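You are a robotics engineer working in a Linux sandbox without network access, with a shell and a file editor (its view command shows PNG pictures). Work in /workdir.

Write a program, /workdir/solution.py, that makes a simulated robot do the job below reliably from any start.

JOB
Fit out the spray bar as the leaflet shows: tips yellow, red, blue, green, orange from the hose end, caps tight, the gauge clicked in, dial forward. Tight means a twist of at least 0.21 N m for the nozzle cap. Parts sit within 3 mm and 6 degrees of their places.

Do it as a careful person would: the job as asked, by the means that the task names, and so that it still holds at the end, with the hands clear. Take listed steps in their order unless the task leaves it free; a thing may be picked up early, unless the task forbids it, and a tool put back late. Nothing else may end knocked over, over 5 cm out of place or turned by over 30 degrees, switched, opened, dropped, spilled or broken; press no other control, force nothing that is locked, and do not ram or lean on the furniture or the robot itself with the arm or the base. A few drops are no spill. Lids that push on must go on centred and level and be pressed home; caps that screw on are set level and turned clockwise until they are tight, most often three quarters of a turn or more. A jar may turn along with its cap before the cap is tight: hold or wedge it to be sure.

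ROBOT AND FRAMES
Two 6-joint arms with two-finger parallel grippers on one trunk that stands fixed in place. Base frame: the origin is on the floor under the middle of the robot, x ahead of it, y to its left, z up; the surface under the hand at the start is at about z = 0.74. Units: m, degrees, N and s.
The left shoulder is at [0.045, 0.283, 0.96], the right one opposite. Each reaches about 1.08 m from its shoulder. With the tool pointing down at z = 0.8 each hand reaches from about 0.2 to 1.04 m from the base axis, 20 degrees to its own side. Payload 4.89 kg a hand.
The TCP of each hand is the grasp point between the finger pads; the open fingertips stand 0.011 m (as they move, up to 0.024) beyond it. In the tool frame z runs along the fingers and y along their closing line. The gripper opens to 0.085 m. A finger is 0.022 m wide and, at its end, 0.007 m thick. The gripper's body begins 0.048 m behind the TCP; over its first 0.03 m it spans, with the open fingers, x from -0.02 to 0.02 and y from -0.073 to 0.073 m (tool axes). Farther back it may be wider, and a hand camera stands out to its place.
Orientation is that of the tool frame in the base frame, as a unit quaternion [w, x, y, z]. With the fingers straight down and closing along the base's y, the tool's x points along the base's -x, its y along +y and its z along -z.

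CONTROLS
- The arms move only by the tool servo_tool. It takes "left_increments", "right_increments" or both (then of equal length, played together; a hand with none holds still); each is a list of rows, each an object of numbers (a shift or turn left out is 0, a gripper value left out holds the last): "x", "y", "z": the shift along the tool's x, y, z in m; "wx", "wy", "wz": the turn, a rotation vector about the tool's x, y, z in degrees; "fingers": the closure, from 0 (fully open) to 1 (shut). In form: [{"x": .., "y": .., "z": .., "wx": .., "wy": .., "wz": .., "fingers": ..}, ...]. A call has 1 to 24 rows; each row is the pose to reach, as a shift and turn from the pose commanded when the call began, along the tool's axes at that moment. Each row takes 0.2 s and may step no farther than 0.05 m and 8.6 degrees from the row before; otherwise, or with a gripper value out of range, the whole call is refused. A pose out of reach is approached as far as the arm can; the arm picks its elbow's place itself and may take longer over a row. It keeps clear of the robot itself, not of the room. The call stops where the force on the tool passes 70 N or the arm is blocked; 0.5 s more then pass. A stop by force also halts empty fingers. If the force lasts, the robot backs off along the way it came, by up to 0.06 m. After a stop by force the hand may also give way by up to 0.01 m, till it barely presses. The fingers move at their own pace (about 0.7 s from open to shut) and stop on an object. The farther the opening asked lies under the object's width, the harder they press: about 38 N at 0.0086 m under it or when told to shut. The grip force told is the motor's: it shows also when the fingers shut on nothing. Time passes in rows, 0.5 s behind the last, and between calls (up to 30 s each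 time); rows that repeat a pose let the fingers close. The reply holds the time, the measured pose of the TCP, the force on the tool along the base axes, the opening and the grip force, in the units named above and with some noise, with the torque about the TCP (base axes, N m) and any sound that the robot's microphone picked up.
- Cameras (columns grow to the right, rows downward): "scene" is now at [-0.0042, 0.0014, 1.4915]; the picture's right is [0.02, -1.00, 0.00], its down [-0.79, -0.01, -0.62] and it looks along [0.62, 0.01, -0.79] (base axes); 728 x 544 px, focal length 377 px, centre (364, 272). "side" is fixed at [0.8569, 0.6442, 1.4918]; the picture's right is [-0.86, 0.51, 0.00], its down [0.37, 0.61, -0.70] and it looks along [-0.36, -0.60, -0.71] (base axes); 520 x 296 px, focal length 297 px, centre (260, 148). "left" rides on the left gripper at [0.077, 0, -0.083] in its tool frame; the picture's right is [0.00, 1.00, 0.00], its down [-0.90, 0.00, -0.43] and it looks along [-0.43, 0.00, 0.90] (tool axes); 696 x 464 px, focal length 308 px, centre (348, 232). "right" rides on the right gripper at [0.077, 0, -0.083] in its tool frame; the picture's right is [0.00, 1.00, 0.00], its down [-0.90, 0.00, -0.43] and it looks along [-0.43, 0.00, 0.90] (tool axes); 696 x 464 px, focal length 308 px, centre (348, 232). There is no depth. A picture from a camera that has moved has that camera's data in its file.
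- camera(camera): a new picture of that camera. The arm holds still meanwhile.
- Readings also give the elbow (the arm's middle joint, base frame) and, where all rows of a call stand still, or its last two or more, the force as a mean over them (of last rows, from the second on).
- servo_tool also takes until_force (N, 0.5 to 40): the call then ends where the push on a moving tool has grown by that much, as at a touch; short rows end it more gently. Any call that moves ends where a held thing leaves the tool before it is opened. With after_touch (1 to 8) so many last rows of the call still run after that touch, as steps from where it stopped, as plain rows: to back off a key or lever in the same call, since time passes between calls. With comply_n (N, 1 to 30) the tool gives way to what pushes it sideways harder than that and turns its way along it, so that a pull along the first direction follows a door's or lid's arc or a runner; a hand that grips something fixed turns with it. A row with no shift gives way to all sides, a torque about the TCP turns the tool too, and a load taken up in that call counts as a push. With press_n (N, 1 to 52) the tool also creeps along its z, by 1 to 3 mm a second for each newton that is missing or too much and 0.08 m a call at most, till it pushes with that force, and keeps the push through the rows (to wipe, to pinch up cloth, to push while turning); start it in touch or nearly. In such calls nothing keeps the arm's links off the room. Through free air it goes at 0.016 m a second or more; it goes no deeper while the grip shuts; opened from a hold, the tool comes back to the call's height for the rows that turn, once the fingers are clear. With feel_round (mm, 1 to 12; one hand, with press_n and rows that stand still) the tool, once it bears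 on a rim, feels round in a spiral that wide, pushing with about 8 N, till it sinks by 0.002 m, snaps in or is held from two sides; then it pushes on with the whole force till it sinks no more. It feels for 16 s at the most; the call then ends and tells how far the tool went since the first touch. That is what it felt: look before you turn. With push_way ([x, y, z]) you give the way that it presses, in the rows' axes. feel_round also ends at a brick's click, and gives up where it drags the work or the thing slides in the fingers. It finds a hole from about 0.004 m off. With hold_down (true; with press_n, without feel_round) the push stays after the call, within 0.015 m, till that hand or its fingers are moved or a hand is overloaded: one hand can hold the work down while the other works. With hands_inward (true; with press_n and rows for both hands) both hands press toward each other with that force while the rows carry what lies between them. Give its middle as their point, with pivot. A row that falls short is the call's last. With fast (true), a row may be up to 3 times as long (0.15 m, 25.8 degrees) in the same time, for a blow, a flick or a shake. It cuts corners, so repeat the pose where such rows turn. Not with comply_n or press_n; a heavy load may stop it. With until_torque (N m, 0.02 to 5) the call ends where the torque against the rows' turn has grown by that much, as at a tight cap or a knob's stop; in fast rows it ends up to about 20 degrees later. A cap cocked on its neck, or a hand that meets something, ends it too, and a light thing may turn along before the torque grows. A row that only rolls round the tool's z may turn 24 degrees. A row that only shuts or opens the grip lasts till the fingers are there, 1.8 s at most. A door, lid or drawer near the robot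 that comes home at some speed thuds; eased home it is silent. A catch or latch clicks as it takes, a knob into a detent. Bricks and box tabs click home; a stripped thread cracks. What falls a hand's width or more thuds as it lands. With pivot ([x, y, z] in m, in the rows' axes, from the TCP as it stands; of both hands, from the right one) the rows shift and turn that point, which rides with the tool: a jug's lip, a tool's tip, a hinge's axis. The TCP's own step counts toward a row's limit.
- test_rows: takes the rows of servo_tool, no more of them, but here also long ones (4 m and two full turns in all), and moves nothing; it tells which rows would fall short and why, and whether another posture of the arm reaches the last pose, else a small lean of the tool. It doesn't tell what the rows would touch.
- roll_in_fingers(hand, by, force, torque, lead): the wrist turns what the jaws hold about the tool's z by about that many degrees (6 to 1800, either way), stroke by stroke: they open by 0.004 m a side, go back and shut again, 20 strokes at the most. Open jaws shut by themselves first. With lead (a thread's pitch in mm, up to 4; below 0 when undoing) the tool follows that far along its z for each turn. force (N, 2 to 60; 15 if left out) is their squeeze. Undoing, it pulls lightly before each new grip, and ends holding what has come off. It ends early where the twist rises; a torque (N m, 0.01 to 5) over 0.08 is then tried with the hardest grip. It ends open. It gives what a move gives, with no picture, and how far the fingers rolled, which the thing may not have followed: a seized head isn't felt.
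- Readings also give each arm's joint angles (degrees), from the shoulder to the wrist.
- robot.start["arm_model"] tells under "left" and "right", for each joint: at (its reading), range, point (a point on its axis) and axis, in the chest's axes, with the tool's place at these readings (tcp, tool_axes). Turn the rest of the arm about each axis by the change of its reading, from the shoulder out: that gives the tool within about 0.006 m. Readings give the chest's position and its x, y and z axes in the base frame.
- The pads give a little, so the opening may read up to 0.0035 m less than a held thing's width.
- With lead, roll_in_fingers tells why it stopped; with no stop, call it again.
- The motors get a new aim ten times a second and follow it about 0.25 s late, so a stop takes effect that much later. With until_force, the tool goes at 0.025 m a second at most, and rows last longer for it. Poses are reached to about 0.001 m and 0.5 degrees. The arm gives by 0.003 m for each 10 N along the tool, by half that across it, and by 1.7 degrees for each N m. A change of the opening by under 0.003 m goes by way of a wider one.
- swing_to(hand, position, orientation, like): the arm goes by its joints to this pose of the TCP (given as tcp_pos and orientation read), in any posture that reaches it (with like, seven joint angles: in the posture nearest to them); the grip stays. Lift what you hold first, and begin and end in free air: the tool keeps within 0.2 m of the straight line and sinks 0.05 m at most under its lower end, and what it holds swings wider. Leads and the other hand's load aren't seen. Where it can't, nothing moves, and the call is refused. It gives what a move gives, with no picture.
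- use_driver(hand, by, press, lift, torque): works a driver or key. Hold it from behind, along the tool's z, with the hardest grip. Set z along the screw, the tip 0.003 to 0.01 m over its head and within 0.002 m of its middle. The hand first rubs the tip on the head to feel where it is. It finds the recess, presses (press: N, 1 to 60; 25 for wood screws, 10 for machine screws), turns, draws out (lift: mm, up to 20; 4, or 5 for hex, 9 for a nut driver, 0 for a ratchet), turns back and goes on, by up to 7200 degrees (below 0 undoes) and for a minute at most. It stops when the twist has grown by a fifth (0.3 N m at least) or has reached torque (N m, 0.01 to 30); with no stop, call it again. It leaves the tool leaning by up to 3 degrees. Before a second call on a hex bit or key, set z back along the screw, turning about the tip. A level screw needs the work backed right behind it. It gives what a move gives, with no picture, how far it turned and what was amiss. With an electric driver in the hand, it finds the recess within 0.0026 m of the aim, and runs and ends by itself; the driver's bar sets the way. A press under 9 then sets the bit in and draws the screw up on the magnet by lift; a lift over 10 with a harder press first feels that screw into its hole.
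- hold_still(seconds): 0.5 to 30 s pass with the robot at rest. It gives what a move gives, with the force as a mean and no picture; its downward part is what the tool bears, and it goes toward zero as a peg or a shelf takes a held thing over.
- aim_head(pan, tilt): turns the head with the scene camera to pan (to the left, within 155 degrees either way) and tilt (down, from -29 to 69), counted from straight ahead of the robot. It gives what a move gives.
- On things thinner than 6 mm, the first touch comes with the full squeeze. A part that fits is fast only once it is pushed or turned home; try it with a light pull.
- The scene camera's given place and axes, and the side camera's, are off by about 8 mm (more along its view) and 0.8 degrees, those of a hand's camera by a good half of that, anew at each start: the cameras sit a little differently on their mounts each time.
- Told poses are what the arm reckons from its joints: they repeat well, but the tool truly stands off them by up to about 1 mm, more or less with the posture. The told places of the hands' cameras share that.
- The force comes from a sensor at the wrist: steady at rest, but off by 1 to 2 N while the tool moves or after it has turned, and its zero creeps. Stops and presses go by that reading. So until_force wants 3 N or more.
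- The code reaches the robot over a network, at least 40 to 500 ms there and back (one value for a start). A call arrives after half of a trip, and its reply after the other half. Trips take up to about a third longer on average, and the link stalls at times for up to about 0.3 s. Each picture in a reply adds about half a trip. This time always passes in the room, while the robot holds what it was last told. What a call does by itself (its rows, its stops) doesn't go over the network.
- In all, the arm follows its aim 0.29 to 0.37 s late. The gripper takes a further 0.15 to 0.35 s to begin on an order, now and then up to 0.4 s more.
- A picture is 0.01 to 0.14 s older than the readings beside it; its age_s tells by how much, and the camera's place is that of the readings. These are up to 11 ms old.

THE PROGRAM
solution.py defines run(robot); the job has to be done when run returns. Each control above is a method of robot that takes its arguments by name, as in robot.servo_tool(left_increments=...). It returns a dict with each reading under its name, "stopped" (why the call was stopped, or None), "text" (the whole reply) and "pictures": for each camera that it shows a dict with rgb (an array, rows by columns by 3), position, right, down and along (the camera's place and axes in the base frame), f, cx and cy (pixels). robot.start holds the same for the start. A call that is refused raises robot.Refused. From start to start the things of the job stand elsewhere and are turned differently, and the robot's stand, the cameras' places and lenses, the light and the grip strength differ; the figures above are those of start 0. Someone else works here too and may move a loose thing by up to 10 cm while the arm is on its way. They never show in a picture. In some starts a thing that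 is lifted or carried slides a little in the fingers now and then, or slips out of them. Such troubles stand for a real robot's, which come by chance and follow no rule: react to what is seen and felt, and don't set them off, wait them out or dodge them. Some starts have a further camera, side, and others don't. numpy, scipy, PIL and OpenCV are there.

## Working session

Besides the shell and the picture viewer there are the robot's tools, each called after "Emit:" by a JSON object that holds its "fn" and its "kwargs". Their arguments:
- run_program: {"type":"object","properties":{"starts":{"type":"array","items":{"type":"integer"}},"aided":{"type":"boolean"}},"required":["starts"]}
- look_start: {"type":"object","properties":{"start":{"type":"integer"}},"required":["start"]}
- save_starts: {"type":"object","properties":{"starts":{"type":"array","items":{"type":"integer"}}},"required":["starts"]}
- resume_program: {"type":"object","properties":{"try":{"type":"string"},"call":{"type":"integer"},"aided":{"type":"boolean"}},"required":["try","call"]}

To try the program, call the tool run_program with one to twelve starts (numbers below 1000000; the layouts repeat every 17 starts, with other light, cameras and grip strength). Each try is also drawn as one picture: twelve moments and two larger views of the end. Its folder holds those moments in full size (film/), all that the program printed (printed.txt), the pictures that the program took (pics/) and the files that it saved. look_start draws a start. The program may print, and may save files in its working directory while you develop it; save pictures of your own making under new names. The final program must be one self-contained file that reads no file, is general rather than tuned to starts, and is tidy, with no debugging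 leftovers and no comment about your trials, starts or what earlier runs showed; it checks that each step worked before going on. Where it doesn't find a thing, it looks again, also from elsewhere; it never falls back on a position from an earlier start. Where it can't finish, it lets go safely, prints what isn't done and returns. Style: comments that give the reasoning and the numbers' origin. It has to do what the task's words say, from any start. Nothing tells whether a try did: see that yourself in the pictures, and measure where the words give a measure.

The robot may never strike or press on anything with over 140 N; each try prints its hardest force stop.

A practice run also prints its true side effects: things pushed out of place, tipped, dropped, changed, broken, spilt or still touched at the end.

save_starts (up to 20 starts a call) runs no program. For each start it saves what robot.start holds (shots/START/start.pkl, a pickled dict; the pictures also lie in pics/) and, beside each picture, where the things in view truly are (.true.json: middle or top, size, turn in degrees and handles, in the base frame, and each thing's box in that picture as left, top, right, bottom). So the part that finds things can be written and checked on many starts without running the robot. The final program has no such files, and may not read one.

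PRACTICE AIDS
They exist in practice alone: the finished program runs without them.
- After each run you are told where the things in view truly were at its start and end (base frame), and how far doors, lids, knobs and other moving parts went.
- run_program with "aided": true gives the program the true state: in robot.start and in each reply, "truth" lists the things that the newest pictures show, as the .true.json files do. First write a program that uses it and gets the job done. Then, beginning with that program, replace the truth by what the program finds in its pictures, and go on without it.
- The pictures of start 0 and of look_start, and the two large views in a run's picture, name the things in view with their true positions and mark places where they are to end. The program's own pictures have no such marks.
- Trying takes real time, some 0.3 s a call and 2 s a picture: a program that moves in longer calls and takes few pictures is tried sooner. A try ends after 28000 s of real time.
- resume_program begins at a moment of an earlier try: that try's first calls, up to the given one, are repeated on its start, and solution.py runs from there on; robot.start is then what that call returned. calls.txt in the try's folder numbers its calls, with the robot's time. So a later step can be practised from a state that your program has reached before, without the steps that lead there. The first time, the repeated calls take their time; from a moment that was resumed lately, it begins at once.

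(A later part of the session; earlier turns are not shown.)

```bash
cd /workdir && cat src/50_handling.py src/60_job.py
```

```text
# ---------------------------------------------------------------------------------- handling parts

LEAST_SHARE = 0.35  # of a part's edges, 0.5 to 0.8 are found where it is there, and under 0.25 where it is not


def take(plan, thing, table):
    """Pick a thing up as planned, after a last look from just above it."""
    arm, stance, grip, kind = plan.arm, plan.take, plan.grip, thing.kind
    arm.grip(stance.opening)
    arm.travel(stance.tool.shifted(0.04 * way_out(stance.tool)), Relief(table))
    pose, share = find_near([arm.look()], kind, [stance.part], level_shifts(4 * MM), (1, 1, 0.1, 0.1, 0.1, 0.1))
    log("   pregrasp", mm(pose.p - stance.part.p), round(share, 2))  #DEV
    if share < LEAST_SHARE or apart(pose.p, stance.part.p) > 3 * MM:
        raise Setback(f"the {kind.name} is no longer where it was seen")
    goal = pose @ grip.tool
    arm.move(goal.shifted(0.035 * way_out(stance.tool)), SETTLED)
    fingers = hand_skins(round(grip.width, 3))[0]
    gap = stance.tool.out(fingers)[:, 2].min() - table.bar.p[2]
    if gap > 2 * MM:
        arm.feel(goal, 3 * MM)
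    elif not arm.feel(goal.shifted(3 * MM * UP), 3 * MM):
        # A flat part needs all the depth there is, so the fingertips feel for the table.
        arm.feel(goal.shifted(-1.5 * MM * UP), 0.5 * MM, 3)
    if arm.pose.p[2] > goal.p[2] + 2 * MM:
        raise Setback(f"a finger met something beside the {kind.name}")
    arm.grip(0)
    log("   gripped", mm(arm.width), mm(arm.pose.p - goal.p), arm.force)  #DEV
    if abs(arm.width - grip.width) > 3 * MM:
        arm.grip(stance.opening)
        raise Setback(f"the fingers did not close on the {kind.name} as planned")
    held = arm.pose.inverse() @ pose
    arm.load = Thing(kind, held.shifted([0, -held.out(grip.point)[1], 0]))  # the pads centre it between them
    if arm.go(arm.pose.shifted(0.03 * way_out(stance.tool)), 5 * MM, until_force=15)["stopped"]:
        arm.load = None
        arm.grip(stance.opening)
        raise Setback(f"the {kind.name} did not come up freely")
    table.things.remove(thing)


def let_go(arm, opening):
    """Open the fingers and rise clear; returns the part as it was left."""
    left, arm.load = Thing(arm.load.kind, arm.pose @ arm.load.pose), None
    arm.grip(opening)
    arm.move(arm.pose.shifted(0.04 * way_out(arm.pose)))
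    return left


def set_down(arm, R, spot, opening, table):
    """Lower the load on a spot of the table, with the tool turned by R, till it touches."""
    load = np.concatenate(arm.load.solids()) @ R.T
    goal = Pose(spot - R @ arm.load.middle * [1, 1, 0] - load[:, 2].min() * UP, R)
    relief = Relief(table)
    arm.flip(False, relief)
    arm.travel(goal.shifted(0.03 * UP), relief)
    if not arm.feel(goal.shifted(5 * MM * UP), 3 * MM):
        arm.feel(goal.shifted(-8 * MM * UP), 0.7 * MM, 3)
    table.things.append(let_go(arm, opening))


def look_at_place(arm, over, relief):
    """Two views of a place from either side of a pose over it, from which neither hand nor load hides it."""
    views = []
    for side in (-1, 1):
        tool = arm.within_reach(over.shifted(over.R @ [0, 0.045 * side, -0.045] * [1, 1, 0] + 0.025 * UP))
        arm.travel(tool, relief)
        views.append(arm.look())
        for solid in arm.load.solids() if arm.load else []:
            views[-1].blot(views[-1].open, views[-1].tool.out(solid), 3)
    return views


def is_home(place, views, bar):
    """Whether the views show the part in its place, well within the 3 mm and 6 degrees that are allowed."""
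    home, kind = bar @ place.home, place.kind
    poses = [home] if kind.round else [home, home @ level_pose([0, 0, 0], 180)]
    seen, _ = match_poses([(view, view.open) for view in views], kind, poses, level_shifts(2 * MM))
    pose, share = fit_edges(views, kind, seen.pose, (2, 2, 2, 0.5, 0.5, 8))
    off = home.into(pose.out(kind.height * UP)) - kind.height * UP
    turned = 0 if kind.round else angle_between(pose.R[:, 0], home.R[:, 0])
    log("   home?", place.name, round(seen.match, 2), round(share, 2), mm(off), round(turned, 1))  #DEV
    return seen.match + share > 0.8 and np.abs(off).max() < 2.8 * MM and turned < 5


def find_load(arm, grip, free):
    """Measure the load's pitch and its shift along one direction of the tool; returns how far it has moved.

    One camera can't tell a shift along its line of sight, so the rest is taken to be as it was.
    """
    view, kind, before = arm.look(), arm.load.kind, arm.load.pose
    pivot = Pose(before.out(grip.point))
    pitches = [0] if kind is GAUGE else sorted(range(-42, 43, 7), key=abs)  # the gauge's case hides its stem
    poses = [view.tool @ pivot @ Pose([0, 0, 0], turn([0, pitch, 0])) @ pivot.inverse() @ before for pitch in pitches]
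    axes = view.tool.R @ np.column_stack([free, [0, 1, 0], np.cross(free, [0, 1, 0])])
    pose, share = find_near([view], kind, poses, np.outer(np.arange(-12, 12.1, 0.5) * MM, axes[:, 0]),
                            (2, 0.4, 0.2, 1, 1.5, 1), axes)
    held = view.tool.inverse() @ pose
    log("   held", mm(held.out(grip.point) - pivot.p), "foot", mm(held.p - before.p), np.round(turn_vector(held.R @ before.R.T), 1), round(share, 2), mm(arm.width))  #DEV
    if share < LEAST_SHARE:
        raise Setback(f"the {kind.name} does not sit in the fingers as it should")
    arm.load.pose = held
    return np.linalg.norm(held.out(grip.point) - pivot.p)


def upright_over(arm, R, foot):
    """The tool's pose, turned from R as little as can be, that holds the load upright with its foot on a point."""
    righting = turn_between(R @ arm.load.pose.R[:, 2], UP)
    if np.linalg.norm(righting) > 25:
        raise Setback(f"the {arm.load.kind.name} has tilted in the fingers")
    R = turn(righting * ramp(np.linalg.norm(righting), 1, 3)) @ R  # a degree or so is the measure's own error
    return Pose(foot - R @ arm.load.pose.p, R)


# A part goes in from 1.5 mm off. These offsets (mm) are tried in turn, along the pads and across them.
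SEARCH = [(0, 0), (2, 0), (-2, 0), (0, 1.8), (0, -1.8), (4, 0), (-4, 0), (6, 0), (-6, 0)]


def insert(plan, home):
    """Lower the load into its place, lifting it and trying next to that wherever it lands on a rim."""
    arm, place, R = plan.arm, plan.place, plan.leave.tool.R
    across = unit(R[:, 1] * [1, 1, 0])
    along = np.cross(UP, across)
    rim = home + place.depth * UP
    free = np.array([1.0, 0, 0])
    arm.move(upright_over(arm, R, rim + 0.02 * UP))
    if find_load(arm, plan.grip, free) > 2.6 * MM:
        # It has slid. A touch on the rim tells its height, and then the picture tells the rest.
        aside = rim + (13 if place.kind is CAP else 6.5) * MM * across
        arm.move(upright_over(arm, R, aside + 0.015 * UP), SETTLED)
        if arm.feel(upright_over(arm, R, aside - 0.01 * UP), 0.7 * MM, 3):
            arm.load.pose = arm.load.pose.shifted((rim - arm.pose.out(arm.load.pose.p))[2] * arm.pose.R[2])
        free = unit(along @ arm.pose.R * [1, 0, 1])
        arm.move(upright_over(arm, R, rim + 0.02 * UP))
        find_load(arm, plan.grip, free)
    # A strainer drops the last stretch by itself, and so may a cap; the others are lowered till they bear.
    if place.kind is STRAINER:
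        lowest, enough = plan.leave.part.p[2], rim[2] - 6 * MM
    else:
        lowest, enough = home[2] - 6 * MM, home[2] + min(place.depth / 2, 3.5 * MM)
    force = 8 if place.kind is GAUGE else 5
    for offset in SEARCH:
        foot = rim + np.array(offset) @ [along, across] * MM
        arm.move(upright_over(arm, R, foot + 4 * MM * UP), SETTLED)
        if not arm.feel(upright_over(arm, R, np.r_[foot[:2], rim[2] - 5 * MM]), MM, force):
            arm.feel(upright_over(arm, R, np.r_[foot[:2], lowest]), 1.5 * MM, force)
        reached = arm.pose.out(arm.load.pose.p)
        log("   insert", offset, mm(reached - home), arm.force)  #DEV
        if reached[2] < enough:
            return
        arm.move(upright_over(arm, R, foot + 0.02 * UP))
        find_load(arm, plan.grip, free)
    raise Setback(f"the {place.kind.name} would not go in")


def click_in(arm):
    """Push the gauge home and try it with a light pull. Its catch takes at 4 N and lets go at 5 to 6 N."""
    if not any("snap" in sound for sound in arm.sounds):
        arm.feel(arm.pose.shifted(-10 * MM * UP), force=12)
    pushed = arm.pose
    holds = arm.feel(pushed.shifted(4 * MM * UP), 0.3 * MM, 3)
    log("   pull", holds, mm(arm.pose.p - pushed.p), arm.force, arm.sounds)  #DEV
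    arm.feel(pushed.shifted(-6 * MM * UP), force=8)
    if not ("snap" in arm.sounds[-1] if arm.sounds else holds):
        raise Setback("the gauge has not clicked in")


def tighten(arm, foot, relief):
    """Screw down the cap that rests on its thread with its foot on a point."""
    goal = arm.rolled(Pose(foot + (3.5 * MM + fingertip(31 * MM)) * UP, TOOL_DOWN), 0)
    arm.grip(44 * MM)
    arm.travel(goal.shifted(0.03 * UP), relief)
    if arm.feel(goal, 3 * MM):
        raise Setback("a finger met the cap")
    # The thread has a pitch of 2 mm and runs for three turns. 0.32 N m is half as much again as is asked for;
    # should the pads slip before that, 0.26 N m will do.
    rolled, stopped = 0, None
    for _ in range(5):
        reply = arm.read(arm.robot.roll_in_fingers(hand=arm.side, by=max(1300 - rolled, 360), force=15, lead=2,
                                                   torque=0.32 if rolled < 1250 else 0.26))
        log("   roll", reply["fingers rolled"], reply["strokes"], mm(arm.pose.p - goal.p), reply[arm.side + "_moment"], mm(arm.width))  #DEV
        rolled, stopped = rolled + reply["fingers rolled"], reply["stopped"]
        if stopped:
            break
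    arm.move(arm.pose.shifted(0.04 * UP))
    if "torque asked for" not in str(stopped):
        raise Setback("the cap did not come tight")


def fit(plan, table):
    """Carry the load to its place, measure both, put it in and see that it is home."""
    arm, place, relief = plan.arm, plan.place, Relief(table)
    home = arm.bar.out(place.home.p)
    over = upright_over(arm, plan.leave.tool.R, home + (place.depth + 0.02) * UP)
    arm.flip(plan.leave.flipped, relief)
    views = look_at_place(arm, over, relief)
    if place.beneath and not is_home(place.beneath, views, arm.bar):
        table.filled.remove(place.beneath)
        table.astray[place.beneath] = home
        raise Setback(f"{place.beneath.name} is not seen to be home")
    # The arm errs differently in each posture, and its camera with it, so the place is measured in this one.
    expected = arm.bar @ place.landmark.pose
    seen, share = find_near(views, place.landmark.kind, [expected], level_shifts(3 * MM), (2, 2, 0.7, 0.1, 0.1, 0.1))
    log("   landmark", mm(seen.p - expected.p), round(share, 2))  #DEV
    if share > LEAST_SHARE:
        # A tip has a millimetre of play, which is more than the arm errs by in its usual posture.
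        home += (seen.p - expected.p) * (0.5 * arm.flipped if place.kind is CAP else 1)
    arm.sounds.clear()
    insert(plan, home)
    if place.kind is GAUGE:
        click_in(arm)
    let_go(arm, plan.leave.opening)
    if not is_home(place, look_at_place(arm, over, relief), arm.bar):
        table.astray[place] = home
        raise Setback(f"{place.name} is not seen to be home")
    table.filled.append(place)
# ----------------------------------------------------------------------------------------- the job

TRIES = 12  # for each place; a part that has to be turned over takes two or three of them


class Job:
    """One arm works at a time, while the other waits at the side."""

    def __init__(self, robot):
        self.robot, self.arms = robot, [Arm(robot, "left"), Arm(robot, "right")]
        self.arm, self.table, self.plan, self.surveys = self.arms[0], None, None, 0
        self.tries, self.tight = dict.fromkeys(PLACES, 0), []

    def park(self, arm):
        aside = Pose([0.45, 0.58 * arm.sign, 1.1], TOOL_DOWN)
        if np.linalg.norm(arm.pose.p - aside.p) < 0.02:
            return
        if self.table:
            relief = Relief(self.table)
            arm.flip(False, relief)
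            arm.travel(aside, relief)
        else:
            arm.move(aside)

    def hand_over(self, arm):
        if arm is not self.arm:
            self.park(self.arm)
        self.arm = arm
        if self.table:
            self.table.reckon_from(arm.bar)

    def find_bar(self, arm):
        """Measure the bar and the mount of the arm's camera; returns the views that it took."""
        bar = self.arms[0].bar
        for aim in (None, (0, 50), (15, 55), (-15, 55), (0, 42), (30, 50), (-30, 50)):
            if aim:
                self.park(arm)
                self.robot.aim_head(pan=aim[0], tilt=aim[1])
            if aim or not bar:
                bar = find_bar_roughly(View(self.robot.camera(camera="scene")["pictures"]["scene"]))
            if not bar:
                continue
            # Turning and leaning the hand tells an error of the mount from an error of the bar's place.
            target, views = bar.out([0.04 - 0.06 * arm.sign, 0, NECK_TOP]), []
            for yaw, lean, distance in ((0, 0, 0.24), (80, 0, 0.22), (0, 20, 0.22),
                                        (-90, 25, 0.24), (-90, 0, 0.22), (-160, 0, 0.24)):
                R = tool_axes(yaw * arm.sign, [-lean * arm.sign, 0, 0])
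                arm.go(Pose(target - R @ CAMERA.out([0, 0, distance]), R))
                views.append(arm.look())
            mount, bar, error = calibrate(views, bar) or (None, None, np.inf)
            log("calibrated", arm.side, mount, bar and bar.p, error)  #DEV
            if error < 0.5:
                arm.mount, arm.bar = mount, bar
                LOG[arm.side] = dict(mount=mount, bar=(bar.p, bar.R))  #DEV
                return views
        raise Setback("the bar was not found")

    def sweep(self, arm):
        """Views of an arm's half of the table from above the leaflet's height, from new places each time."""
        yaw = (0, -70, 70)[self.surveys % 3] * arm.sign
        R, views = tool_axes(yaw), []
        arm.move(arm.within_reach(arm.pose.shifted(max(0, TABLE_Z + 0.25 - arm.pose.p[2]) * UP)))
        arm.grip(FULL_OPENING)
        for out, ys in ((0.11, (0.09, -0.03, -0.16, -0.29)), (0.33, (-0.29, -0.16, -0.03, 0.09))):
            for y in ys:
                tool = arm.within_reach(Pose(arm.bar.out([0.04 - out * arm.sign, y, 0.33]) - R @ CAMERA_AT, R))
                if self.table:
                    arm.hover(tool, Relief(self.table))
                else:
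                    arm.move(tool)
                views.append(arm.look())
        return views

    def survey(self, sought=None):
        """Look over the whole table with both hands."""
        views = []
        for arm in sorted(self.arms, key=lambda arm: arm is not self.arm):
            self.hand_over(arm)
            views += [] if arm.bar else self.find_bar(arm)
            views += self.sweep(arm)
        self.surveys += 1
        self.table = self.table or Table(self.arm.bar)
        self.table.update(views, sought)
        log("survey", [(t.kind.name[:3], round(float(t.match), 2)) for t in self.table.things if t.kind not in SOCKETS])  #DEV

    def look_round(self, spot):
        """Close views of a spot from four sides."""
        arm, relief, views = self.arm, Relief(self.table), []
        over = Pose(np.r_[spot[:2], max(TABLE_Z + 0.135, spot[2] + 0.1)], TOOL_DOWN)
        for roll in np.array([135, 45, -45, -135]) * (1 if arm.posture(arm.pose)[1] > 0 else -1):
            arm.hover(arm.rolled(over, roll) @ Pose([0.055, 0, 0]), relief)
            if not views:
                arm.grip(FULL_OPENING)
            views.append(arm.look())
        return views

    def inspect(self, thing):
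        """Look closely at where a thing was; returns it as it is now."""
        table, views = self.table, self.look_round(thing.middle)
        table.things.remove(thing)
        for radius in (0.08, 0.2):
            if thing.middle[2] > TABLE_Z + 0.06:
                self.find_perched(thing.kind, thing.pose.p, views)
            else:
                table.update(views, thing.kind, thing.middle, radius)
            found = min(table.loose(thing.kind), key=lambda other: apart(other.middle, thing.middle), default=None)
            if found: log("   inspect", radius, mm(found.middle - thing.middle), "at", mm(found.middle), "tilt", round(angle_between(found.pose.R[:, 2], UP)), round(found.match, 2))  #DEV
            if found and apart(found.middle, thing.middle) < 0.03:
                return found
        raise Setback(f"the {thing.kind.name} is no longer where it was seen")

    def find_perched(self, kind, foot, views):
        """Look for a part that rests up on the bar near a point, and note it as loose."""
        thing = identify([(view, view.open) for view in views], kind, foot)
        log("   perched", kind.name, mm(thing.pose.p - foot), round(angle_between(thing.pose.R[:, 2], UP)), thing.match)  #DEV
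        if thing.match > LEAST_MATCH + 0.1:
            self.table.things.append(thing)

    def trace(self, place, last_seen):
        """Look for a part that has gone astray: in its place, on it, and round where it was last."""
        home = self.table.bar.out(place.home.p)
        if apart(home, last_seen) < 0.08:
            self.hand_over(min(self.arms, key=lambda arm: apart(arm.base, home)))
        views = self.look_round(home if apart(home, last_seen) < 0.08 else last_seen * [1, 1, 0])
        self.table.update(views, place.kind, last_seen, 0.22)
        if apart(home, last_seen) < 0.08:
            if place.kind is not GAUGE and is_home(place, views, self.table.bar):  # a gauge is to be felt home
                self.table.filled.append(place)
            else:
                self.find_perched(place.kind, home, views)

    def choose_plan(self, arms, thing, place):
        """The best way to fit a thing, or else to bring it to where it can be fitted from; None if there is neither."""
        relief, plans = Relief(self.table, thing), []
        for arm in arms if place else []:
            if not any(plan.cost < 2 for plan in plans):
                plans += filter(None, [plan_fitting(arm, thing, place, relief)])
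        if not any(plan.cost < DETOUR for plan in plans):
            spot = relief.free_spot(thing.middle, lambda p: self.arms[0].reaches(p) & self.arms[1].reaches(p))
            plans += filter(None, [plan_setting_down(arm, thing, spot, relief) for arm in arms])
        return min(plans, key=lambda plan: plan.cost, default=None)

    def choose_thing(self, place):
        """The part to go for, with a plan. If all that fit are hemmed in, it is a neighbour to be cleared away."""
        # The places are filled from the hose end on, so the part nearest to that end has the shortest way.
        fitting = sorted(self.table.loose(place.kind), key=lambda thing: self.table.bar.into(thing.middle)[0])
        neighbours = [other for kind in KINDS if kind is not place.kind for other in self.table.loose(kind)
                      if any(apart(other.middle, thing.middle) < 0.05 for thing in fitting)]
        for thing in fitting + neighbours:
            between = (thing.middle + self.table.bar.out(place.home.p)) / 2
            plan = self.choose_plan(sorted(self.arms, key=lambda arm: apart(arm.base, between)), thing,
                                    place if thing in fitting else None)
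            if plan:
                return thing, plan
        self.tries[place] += 2
        self.survey(place.kind)
        raise Setback(f"no {place.kind.name} was at hand, so the table was looked over again")

    def fasten(self, place):
        """Tighten a cap, with the arm at work unless that would be nearly stretched out."""
        home = self.table.bar.out(place.home.p)
        self.hand_over(min(self.arms, key=lambda arm: max(apart(arm.base, home), 0.8) - 0.01 * (arm is self.arm)))
        tighten(self.arm, self.table.bar.out(place.home.p), Relief(self.table))
        self.tight.append(place)

    def work_on(self, place):
        """Make one move towards filling a place: fit a part, or set it down where it is easier to take."""
        log("==", place.name)  #DEV
        if place in self.table.astray:
            return self.trace(place, self.table.astray.pop(place))
        if place in self.table.filled:
            return self.fasten(place)
        thing, plan = self.choose_thing(place)
        self.hand_over(plan.arm)
        thing = self.inspect(thing)
        plan = self.plan = self.choose_plan([self.arm], thing, place if thing.kind is place.kind else None)
        if not plan:
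            raise Setback(f"there is no room for the fingers round the {thing.kind.name}")
        g = plan.grip; q = g.tool.into(g.point); p = plan; log(f"   plan {p.arm.side} c{p.cost:.1f} w{g.width*1000:.0f} o{q[0]*1000:.0f} d{(fingertip(g.width)-q[2])*1000:.1f} take c{p.take.cost:.1f} lean{angle_between(p.take.tool.R[:,2],-UP):.0f} op{p.take.opening*1000:.0f} leave c{p.leave.cost:.1f} lean{angle_between(p.leave.tool.R[:,2],-UP):.0f}{' FLIP'*p.leave.flipped}{' DOWN'*(not p.place)}")  #DEV
        take(plan, thing, self.table)
        if plan.place:
            fit(plan, self.table)
        else:
            spot = np.r_[plan.leave.part.out(thing.kind.middle)[:2], self.table.bar.p[2]]
            set_down(self.arm, plan.leave.tool.R, spot, plan.leave.opening, self.table)

    def recover(self, place):
        """After a setback: rise clear, and set down whatever is still held the way it was picked up."""
        arm, table = self.arm, self.table
        for _ in range(4):
            try:
                if arm.load and arm.width < 4 * MM:
                    arm.load, table.astray[place] = None, arm.pose.p
                arm.move(arm.within_reach(arm.pose.shifted(0.045 * way_out(arm.pose))))
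                if arm.load:
                    taken = self.plan.take.tool
                    spot = Relief(table).free_spot(taken.p, arm.reaches)
                    R = turn((bearing(spot - arm.base) - bearing(taken.p - arm.base)) * UP) @ taken.R
                    set_down(arm, R, spot, self.plan.grip.openings[0][0], table)
                arm.flip(False, Relief(table))
                return
            except (Setback, self.robot.Refused) as setback:
                print(f"While getting clear: {setback}")

    def places_left(self):
        filled = self.table.filled if self.table else []
        return [place for place in PLACES if place not in (self.tight if place.kind is CAP else filled)]

    def fit_out(self):
        for arm in self.arms:
            self.park(arm)
        self.survey()
        while ready := [place for place in self.places_left()
                        if self.tries[place] < TRIES and place.beneath not in self.places_left()]:
            self.tries[ready[0]] += 1
            if LOG["t"] > LIMIT: break  #DEV
            try:
                self.work_on(ready[0])
            except (Setback, self.robot.Refused) as setback:
                print(f"Setback with {ready[0].name}: {setback}")
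                log("SETBACK", setback)  #DEV
                self.recover(ready[0])


def run(robot):
    job = Job(robot)
    for step in (job.fit_out, lambda: job.park(job.arm)):
        try:
            step()
        except (Setback, robot.Refused) as setback:
            print(f"Stopped: {setback}")
    left = job.places_left()
    print("Not done: " + ", ".join(place.name for place in left) if left else "The spray bar is fitted out.")
    log("END", len(left), time.process_time())  #DEV
```

```bash
cd /workdir && cat src/22_bar.py src/25_parts.py
```

```text
# ------------------------------------------------------------ finding the bar, calibrating cameras

def find_bar_roughly(view):
    """The bar's frame to about 2 cm, from its two brass ends and the black necks between them."""
    hue, sat, val = cv2.split(cv2.cvtColor(view.rgb, cv2.COLOR_RGB2HSV))
    brass = (hue > 33) & (hue < 62) & (sat > 0.5) & (val > 0.2)
    _, _, stats, middles = cv2.connectedComponentsWithStats(brass.astype(np.uint8))
    ends = view.at_height(middles[1:][stats[1:, cv2.CC_STAT_AREA] >= 5], TABLE_Z + 0.032)
    ends = ends[(ends[:, 0] > 0.3) & (ends[:, 0] < 1.05) & (np.abs(ends[:, 1]) < 0.8)]
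    brass = cv2.GaussianBlur(brass.astype(np.float32), (0, 0), 1)
    black = cv2.GaussianBlur(ramp(val, 0.33, 0.21), (0, 0), 1)
    evidence = [(black, NECK_X, 0.03), (black, NECK_X, 0.072), (-black, NECK_X, 0.11),
                (-black, [-0.152, -0.032, 0.032, 0.097], 0.035),
                (brass, [-0.188, -0.172, 0.24], 0.03), (brass, [COUPLER_X], 0.06)]
    shifts = np.arange(-0.021, 0.022, 0.003)
    best, bar = 2.2, None  # a perfect match scores 4
    for hose, far_end in itertools.permutations(ends, 2):
        if abs(np.linalg.norm(far_end - hose) - 0.395) > 0.04:
            continue
        middle = hose + 0.46 * (far_end - hose)
        tried = grid(middle[0] + shifts, middle[1] + shifts, [TABLE_Z],
                     bearing(far_end - hose) + np.arange(-5, 5.1, 0.5)).reshape(-1, 1, 4)
        score = sum(view.sample(image, tried[..., :3] + heading(tried[..., 3]) * np.array(xs)[:, None] + z * UP).mean(1)
                    for image, xs, z in evidence)
        if score.max() > best:
            best, found = score.max(), tried[score.argmax(), 0]
            bar = level_pose(found[:3], found[3])
    return bar


def find_row(view, bar, aside, up, yaw):
    """The bar's frame, moved by up to so many mm and degrees, that puts its necks on a view's blackest spots."""
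    necks = BORES[:len(NECK_X)]
    darkness = -cv2.GaussianBlur(np.log(view.grey + 0.03), (0, 0), 3 * MM / view.pixel_size(bar.out(necks[2])))
    shifts = np.arange(-aside, aside + 1, 2)
    tried = grid(shifts, shifts, np.arange(-up, up + 1, 4), np.arange(-yaw, yaw + 1)).reshape(len(shifts), -1, 4)
    origins, yaws = bar.p + tried[..., :3] * MM, bearing(bar.R[:, 0]) + tried[..., 3]
    score = sum(view.sample(darkness, origins + x * heading(yaws) + z * UP) for x, _, z in necks)
    best = np.unravel_index(score.argmax(), score.shape)
    return level_pose(origins[best], yaws[best])


def find_bores(view, bar):
    """Where the bores of the necks and the coupler appear in a view, as (number, pixel) pairs."""
    found = []
    for i, bore in enumerate(bar.out(BORES)):
        if view.shows(bore) and angle_between(view.pose.p - bore, UP) < 48:
            centre, radius, contrast = find_circle(view, view.grey, bore, BORE_RADIUS, 3.5 * MM)
            if contrast > 0.04 and abs(radius - BORE_RADIUS) < 0.6 * MM:
                found.append((i, view.project(centre)))
    return found


def find_pad_edges(views):
    """Points on the open pads' end edges (tool frame), where they appear, and the edges' normals there."""
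    view = views[0]
    # The fingers stay put in the picture while the background changes, so the median shows them cleanly.
    image = np.median([v.grey for v in views], axis=0).astype(np.float32)
    half, end = view.width / 2, fingertip(view.width)
    points, outward = [], []
    for side in (-1, 1):
        points += [[x, side * half, end] for x in np.linspace(-7, 7, 8) * MM]
        points += [[-11 * MM, side * half, end - z] for z in np.linspace(6, 34, 8) * MM]
        outward += [[0, -side * MM, 0]] * 16
    points = np.array(points)
    pixels = view.project(view.tool.out(points))
    along = unit(np.repeat(pixels[7::8] - pixels[::8], 8, axis=0))
    normals = along[:, ::-1] * [1, -1]
    normals *= np.sign(((view.project(view.tool.out(points + outward)) - pixels) * normals).sum(1, keepdims=True))
    steps = np.arange(-7, 7.1, 0.25)
    profile = cv2.remap(image, (pixels[:, None] + normals[:, None] * steps[:, None]).astype(np.float32),
                        None, cv2.INTER_CUBIC)
    slope = np.maximum(np.gradient(profile, axis=1), 0) ** 4 + 1e-15
    return points, pixels + normals * ((slope * steps).sum(1) / slope.sum(1))[:, None], normals


def calibrate(views, bar):
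    """Fit a hand camera's mount and the bar's frame together to views of the bar from several sides.

    Returns both and the median error in pixels, or None if too few bores were seen.
    """
    def errors(x, sightings, pads):
        mount, bores = mount_pose(x[:6]), level_pose(x[6:9] * MM, x[9]).out(BORES)
        bores[:, 2] += BORES[:, 0] * np.radians(x[10]) - 0.3 * MM  # the dark edge lies down the chamfer
        out = [view.project(bores[i], view.told @ mount) - pixel for view, i, pixel in sightings]
        if pads:
            points, pixels, normals = pads
            seen = views[0].project(views[0].tool.out(points), views[0].told @ mount)
            out.append(0.7 * ((seen - pixels) * normals).sum(axis=1))
        return np.concatenate(out + [x[:3] * 0.03, x[3:6] * 0.3, (x[8:9] - TABLE_Z / MM) * 0.1, x[10:] * 2])

    bar = find_row(views[0], bar, 48, 28, 6)
    bar.p[2] = TABLE_Z
    x = np.r_[np.zeros(6), bar.p / MM, bearing(bar.R[:, 0]), 0]
    for search, with_pads in (((24, 28, 2), False), ((6, 4, 1), False), ((0, 0, 0), True)):
        sightings = [(view, i, pixel) for view in views
                     for i, pixel in find_bores(view, find_row(view, bar, *search))]
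        if len(sightings) < 2 * len(views):
            return None
        pads = find_pad_edges(views) if with_pads else None
        for scale in (5, 0.5):
            x = least_squares(errors, x, loss="cauchy", f_scale=scale, args=(sightings, pads)).x
        bar = level_pose(x[6:9] * MM, x[9])
        for view in views:
            view.pose = view.told @ mount_pose(x[:6])
    return x[:6], bar, float(np.median(np.abs(errors(x, sightings, None))))
# ---------------------------------------------------------------------------- finding loose parts

class Patch:
    """A square cut out of a view round a point and brought to a given size of pixel."""

    def __init__(self, view, point, pixel, size):
        self.view, self.size, self.zoom = view, size, view.pixel_size(point) / pixel
        self.origin = (size - 1) / 2 - self.zoom * view.project(point)

    def cut(self, image):
        return cv2.warpAffine(image, np.c_[np.eye(2) * self.zoom, self.origin], (self.size, self.size))

    def project(self, points):
        return self.view.project(points) * self.zoom + self.origin

    def draw(self, kind, pose):
        """The part as its colour maps should show it, drawn three times too large for smooth edges."""
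        image = np.zeros((3 * self.size, 3 * self.size, len(kind.colours)), np.float32)
        eye = pose.into(self.view.pose.p)
        for drum in sorted(kind.drums, key=lambda d: -np.sum((d.ends.mean(0) - eye) ** 2)):
            rims = np.round((3 * self.project(pose.out(drum.rims)) + 1) * 16).astype(np.int32)
            rise = abs(drum.axis @ pose.R[2])
            if not drum.flat:
                lit = rims
                if drum.mirror:
                    cv2.fillConvexPoly(image, cv2.convexHull(rims.reshape(-1, 2)), 0, shift=4)
                    lit = rims[:, mirrors_roof(drum.spokes, eye - drum.ends[0], pose.R[2])]
                if lit.size:
                    cv2.fillConvexPoly(image, cv2.convexHull(lit.reshape(-1, 2)), drum.shade(0.7 - 0.7 * rise), shift=4)
            for end, normal in enumerate((-drum.axis, drum.axis)):
                if (eye - drum.ends[end]) @ normal > 0 and (end or not drum.flat):
                    lit = not drum.mirror or mirrors_roof(normal, eye - drum.ends[end], pose.R[2])
                    cv2.fillConvexPoly(image, rims[end], drum.shade(rise) if lit else 0, shift=4)
        return cv2.resize(image, (self.size,) * 2, interpolation=cv2.INTER_AREA).reshape(self.size, self.size, -1)


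def mirrors_roof(normals, to_eye, up):
    facing = normals @ unit(to_eye)
    return (facing > 0) & (2 * facing * (normals @ up) - unit(to_eye) @ up > 0.05)


def detail(image):
    """An image less its blurred self, so that even expanses of a colour count for nothing."""
    return (cv2.GaussianBlur(image, (0, 0), 0.8) - 0.85 * cv2.GaussianBlur(image, (0, 0), 3.5)).reshape(image.shape)


def match_poses(sights, kind, poses, shifts):
    """The pose, moved by one of the shifts, whose drawings explain the colours in all sights best.

    A sight is a view with a mask of its usable pixels. Returns the thing and how much it explains.
    """
    pixel, size = kind.reach / 15, 44
    middle = np.mean([pose.out(kind.middle) for pose in poses], axis=0)
    cuts = []
    for view, usable in sights:
        patch = Patch(view, middle, pixel, size)
        moves = np.round(patch.project(middle + shifts) - (size - 1) / 2).astype(int)
        border = np.abs(moves).max()
        wide = Patch(view, middle, pixel, size + 2 * border)
        usable = wide.cut(usable)[..., None]
        seen = detail(colour_maps(wide.cut(view.rgb), kind.colours) * usable) * usable
        cuts.append((patch, seen, usable, tuple((moves + border).T[::-1])))
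    best = (-np.inf,)
    for pose in poses:
        drawn = [detail(patch.draw(kind, pose)) for patch, *_ in cuts]
        shared = sum(cv2.matchTemplate(seen, d, cv2.TM_CCORR)[at] for d, (_, seen, _, at) in zip(drawn, cuts))
        shown = sum(cv2.matchTemplate(usable, (d * d).sum(2), cv2.TM_CCORR)[at]
                    for d, (_, _, usable, at) in zip(drawn, cuts))
        # A pose that is mostly hidden must not win by the little that shows.
        explained = shared / np.sqrt(np.maximum(shown, 0.35 * sum(np.sum(d * d) for d in drawn)) + 1e-6)
        i = explained.argmax()
        if explained[i] > best[0]:
            best = explained[i], pose, i, drawn
    explained, pose, i, drawn = best
    there = 1e-6
    for d, (_, seen, _, (rows, columns)) in zip(drawn, cuts):
        near = np.abs(d).sum(2) > 0.04
        there += np.sum(seen[rows[i]:, columns[i]:][:size, :size][near] ** 2) + 0.04 * np.sum(d * d)
    return Thing(kind, pose.shifted(shifts[i]), explained / np.sqrt(there)), explained * pixel


def outline(view, kind, pose):
    """The points on a part's edges that a view shows (part frame), and the edges' normals in the picture."""
    eye, points, tangents = pose.into(view.pose.p), [], []
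    for drum in kind.drums:
        for rim in drum.rims[int(drum.flat):]:
            points.append(rim)
            tangents.append(np.cross(drum.axis, drum.spokes))
        across = np.cross(drum.axis, eye - drum.ends[0])
        count = int(drum.length / 1.5 / MM)
        if count > 1 and np.linalg.norm(across) > 1.5 * drum.radius:
            sine = drum.radius / np.linalg.norm(across)
            for side in (-1, 1):
                spoke = side * np.sqrt(1 - sine ** 2) * unit(across) + sine * np.cross(unit(across), drum.axis)
                points.append(np.linspace(*drum.ends, count + 2)[1:-1] + drum.radius * spoke)
                tangents.append(np.tile(drum.axis, (count, 1)))
    points, tangents = np.concatenate(points), np.concatenate(tangents)
    shown = view.sample(view.open, pose.out(points)[None])[0] > 0.99
    rays = points[:, None] + unit(eye - points)[:, None] * np.geomspace(0.5, 45, 20)[:, None] * MM
    for drum in kind.drums:
        shown &= ~drum.contains(rays, 0.1 * MM).any(axis=1)
    points, tangents = points[shown], tangents[shown]
    along = view.project(pose.out(points + 0.1 * MM * tangents)) - view.project(pose.out(points))
    return points, unit(along + 1e-9)[:, ::-1] * [1, -1]


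def find_edges(view, pixels, normals, search):
    """How far along each normal the nearest strong change of colour lies, and how sure that is (0 to 1)."""
    steps = np.arange(-search - 1.5, search + 1.51, 0.25)
    profile = view.tones(pixels[:, None] + normals[:, None] * steps[:, None], cv2.INTER_CUBIC)
    slope, steps = np.linalg.norm(profile[:, 6:] - profile[:, :-6], axis=2), steps[3:-3]
    peak = (slope[:, 1:-1] >= slope[:, 2:]) & (slope[:, 1:-1] >= slope[:, :-2])
    slope, steps = slope[:, 1:-1] * peak, steps[1:-1]
    best = (slope * np.exp(-0.7 * (steps / search) ** 2)).argmax(axis=1)
    return steps[best], ramp(slope[np.arange(len(best)), best] - 1.5 * view.grain, 0.02, 0.16)


def edge_scores(view, kind, pose, shifts):
    """For each shift of a part, how well its edges then lie on changes of colour in a view (0 to 1)."""
    points, normals = outline(view, kind, pose)
    if not len(points):
        return np.zeros(len(shifts))
    pixels = view.project(pose.out(points) + shifts[:, None])
    contrast = np.linalg.norm(view.tones(pixels + normals) - view.tones(pixels - normals), axis=2)
    return np.tanh(contrast / 0.4).sum(axis=1) / (len(points) + 10)


def fit_edges(views, kind, pose, doubt, axes=np.eye(3)):
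    """Refine a pose till the part's edges lie on those in the views; also returns the share that does.

    The doubt tells how far the pose may be off, in mm along the given axes and in degrees about them.
    """
    middle, doubt = pose.out(kind.middle), np.array(doubt, float)

    def moved(x):
        R = turn(axes @ x[3:]) @ pose.R
        return Pose(middle + axes @ x[:3] * MM - R @ kind.middle, R)

    x = np.zeros(6)
    for search in (3, 3, 2, 2, 1.5, 1.5):
        slopes, gaps, sure = [np.zeros((0, 6))], [[]], [[]]
        for view in views:
            points, normals = outline(view, kind, moved(x))
            if len(points):
                pixels = view.project(moved(x).out(points))
                gap, weight = find_edges(view, pixels, normals, search)
                slopes.append(np.transpose([((view.project(moved(x + step).out(points)) - pixels) * normals).sum(1)
                                            for step in np.eye(6)]))
                gaps.append(gap)
                sure.append(weight)
        slopes, gaps, sure = map(np.concatenate, (slopes, gaps, sure))
        # Neighbouring points err together, so each counts as a measure with an error of 2 pixels.
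        weight = sure / (1 + (3 * gaps / search) ** 2) / 2 ** 2
        x += np.linalg.solve(slopes.T * weight @ slopes + np.diag(doubt ** -2),
                             slopes.T @ (weight * gaps) - x / doubt ** 2)
    return moved(x), float(np.sum(sure * (np.abs(gaps) < 1.1)) / (len(gaps) + 10))


LEAST_MATCH = 0.5  # parts match by 0.6 or more, gleams and shadows by 0.5 or less
SUPPORTS = np.array([0, 5, 12, 17.5]) * MM  # the table, the bar's plate, a holder, a cap
LEANING = [turn([0, 0, yaw]) @ turn([0, tilt, 0]) for tilt in (20, 42, 64, 120, 140, 160) for yaw in range(0, 360, 24)]
SCAN_STEP = 3 * MM
SCAN_HEIGHTS = np.array([8, 13, 20, 28, 38, 62]) * MM
SCAN_COLOURS = ["wood"] + [kind.colours[0] for kind in KINDS]


def scan(sights, ground):
    """How strongly the sights agree on each colour at several heights over a grid of ground points.

    Also returns how many of the sights see each of those places.
    """
    total = np.zeros((len(SCAN_HEIGHTS), *ground.shape[:2], len(SCAN_COLOURS) + 1), np.float32)
    for view, usable in sights:
        usable = cv2.pyrDown(usable)[..., None]
        maps = cv2.GaussianBlur(np.dstack([colour_maps(cv2.pyrDown(view.rgb), SCAN_COLOURS) * usable, usable]),
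                                (0, 0), 1.8)
        maps[..., :-1] = np.sqrt(maps[..., :-1] * maps[..., -1:])  # the root favours agreement over strength
        for level, height in zip(total, SCAN_HEIGHTS):
            level += cv2.remap(maps, (view.project(ground + height * UP) / 2).astype(np.float32), None,
                               cv2.INTER_LINEAR)
    return total[..., :-1] / np.maximum(total[..., -1:], 2), total[..., -1]


def best_sights(sights, point, count=4):
    """A few of the sights that show a point from near by and from different sides."""
    def worth(view):
        spread = min([angle_between(view.pose.p - point, other.pose.p - point) for other, _ in chosen] + [25])
        return (spread + 10) * unit(view.pose.p - point)[2] / np.linalg.norm(view.pose.p - point)

    around = point + heading(np.arange(0, 360, 45.0))[None] * 8 * MM
    left, chosen = [sight for sight in sights if sight[0].sample(sight[1], around).mean() > 0.55], []
    while left and len(chosen) < count:
        chosen.append(left.pop(int(np.argmax([worth(view) for view, _ in left]))))
    return chosen


def match_resting(sights, kind, spot, attitudes=None):
    """The best match of a part that lies still near a spot, on the table or on something low."""
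    aside = np.linspace(-0.93, 0.93, 29) * kind.reach
    raised = np.arange(10, 15, 2) if kind in SOCKETS else np.arange(-2, 13 if kind is GAUGE else 23, 2)
    return match_poses(sights, kind, [kind.resting(R, spot) for R in attitudes or kind.attitudes(15)],
                       grid(aside, aside, raised * MM).reshape(-1, 3))


def identify(sights, kind, spot, on_wood=False, attitudes=None):
    """The thing near a spot that shows a kind's colour, judged half by its colours and half by its edges."""
    thing, explained = match_resting(sights, kind, spot, attitudes)
    if kind is STRAINER and on_wood:
        socket, rival = max((match_resting(sights, socket, spot) for socket in SOCKETS), key=lambda m: m[1])
        sunk = thing.pose.R[2, 2] > 0.9 and thing.pose.p[2] < spot[2] + 6 * MM and apart(thing.middle, socket.middle) < 5 * MM
        thing = socket if sunk or rival > 0.85 * explained else thing
    views = [view for view, _ in sights]
    pose, share = fit_edges(views, thing.kind, thing.pose, (3, 3, 3, 4, 4, 15))
    if kind is GAUGE:  # on so large a part, half a step of the attitudes is beyond one fit's grasp
        pose, share = fit_edges(views, kind, pose, (3, 3, 3, 3, 3, 15))
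    # A part that is all but in one of its rests is truly in it, and so with the height that it rests on.
    pose = thing.kind.squared(pose)
    rest = min(thing.kind.rests, key=lambda R: angle_between(R[2], pose.R[2]))
    if angle_between(rest[2], pose.R[2]) < 5.5:
        raised = pose.out(thing.kind.hull)[:, 2].min() - spot[2]
        support = SUPPORTS[np.abs(SUPPORTS - raised).argmin()]
        known = raised < 0 or abs(raised - support) < 2.5 * MM
        under = np.r_[pose.out(thing.kind.middle)[:2], spot[2] + (support if known else raised)]
        pose = thing.kind.resting(pose.R @ turn(turn_between(rest[2], pose.R[2])), under)
        pose = thing.kind.squared(fit_edges(views, thing.kind, pose, (3, 3, 0.1 if known else 3, 0.1, 0.1, 15))[0])
    return Thing(thing.kind, pose, (thing.match + share) / 2)


def find_things(sights, ground, strength, wood, sought):
    """All parts and sockets that the sights show; each one found is blotted out of their masks.

    The kind that is sought is also tried in the attitudes in which it may lean on something.
    """
    things = []
    for kind in [GAUGE, *TIPS, CAP, STRAINER]:
        volume = strength[..., SCAN_COLOURS.index(kind.colours[0])][:None if kind is GAUGE else -1]
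        if kind is GAUGE:
            volume = np.array([cv2.GaussianBlur(level, (0, 0), 2.5) for level in volume])
        flat = volume.max(axis=0)
        # What runs on along the bar for longer than any part, as its plate does, is taken away.
        flat = cv2.morphologyEx(flat, cv2.MORPH_TOPHAT, np.ones((int(3.5 * kind.reach / SCAN_STEP) | 1, 1)))
        span = int(0.4 * kind.reach / SCAN_STEP) * 2 + 1
        peaks = np.argwhere((flat > 0.2) & (flat == cv2.dilate(flat, np.ones((span, span)))))
        for i, j in sorted(peaks, key=lambda peak: -flat[tuple(peak)])[:45 if kind is STRAINER else 2 * kind.count + 2]:
            for _ in range(2):  # the first match may be a neighbour that touches this part
                near = best_sights(sights, ground[i, j] + SCAN_HEIGHTS[volume[:, i, j].argmax()] * UP)
                thing = identify(near, kind, ground[i, j], wood[i, j]) if len(near) > 1 else None
                if thing and thing.kind is sought and 0.3 < thing.match < 0.65:
                    leaning = identify(near, kind, ground[i, j], wood[i, j], LEANING)
                    thing = leaning if leaning.match > max(thing.match, LEAST_MATCH) + 0.06 else thing
                if thing is None or thing.match < LEAST_MATCH:
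                    break
                things.append(thing)
                for view, usable in sights:
                    for solid in thing.solids():
                        view.blot(usable, solid, 1)
    return things


def find_near(views, kind, poses, shifts, doubt, axes=np.eye(3)):
    """The one of some poses and shifts that puts a part's edges on those in the views, refined within a doubt.

    The first pose and small shifts are slightly favoured. Also returns the share of the edges that was found.
    """
    scores = np.mean([[edge_scores(view, kind, pose, shifts) for pose in poses] for view in views], axis=0)
    scores -= 0.008 * (np.linalg.norm(shifts, axis=1) / MM + np.arange(len(poses))[:, None])
    i, j = np.unravel_index(scores.argmax(), scores.shape)
    return fit_edges(views, kind, poses[i].shifted(shifts[j]), doubt, axes)


def level_shifts(reach):
    steps = np.arange(-reach, reach + 0.1 * MM, 0.5 * MM)
    return grid(steps, steps, [0]).reshape(-1, 3)
```

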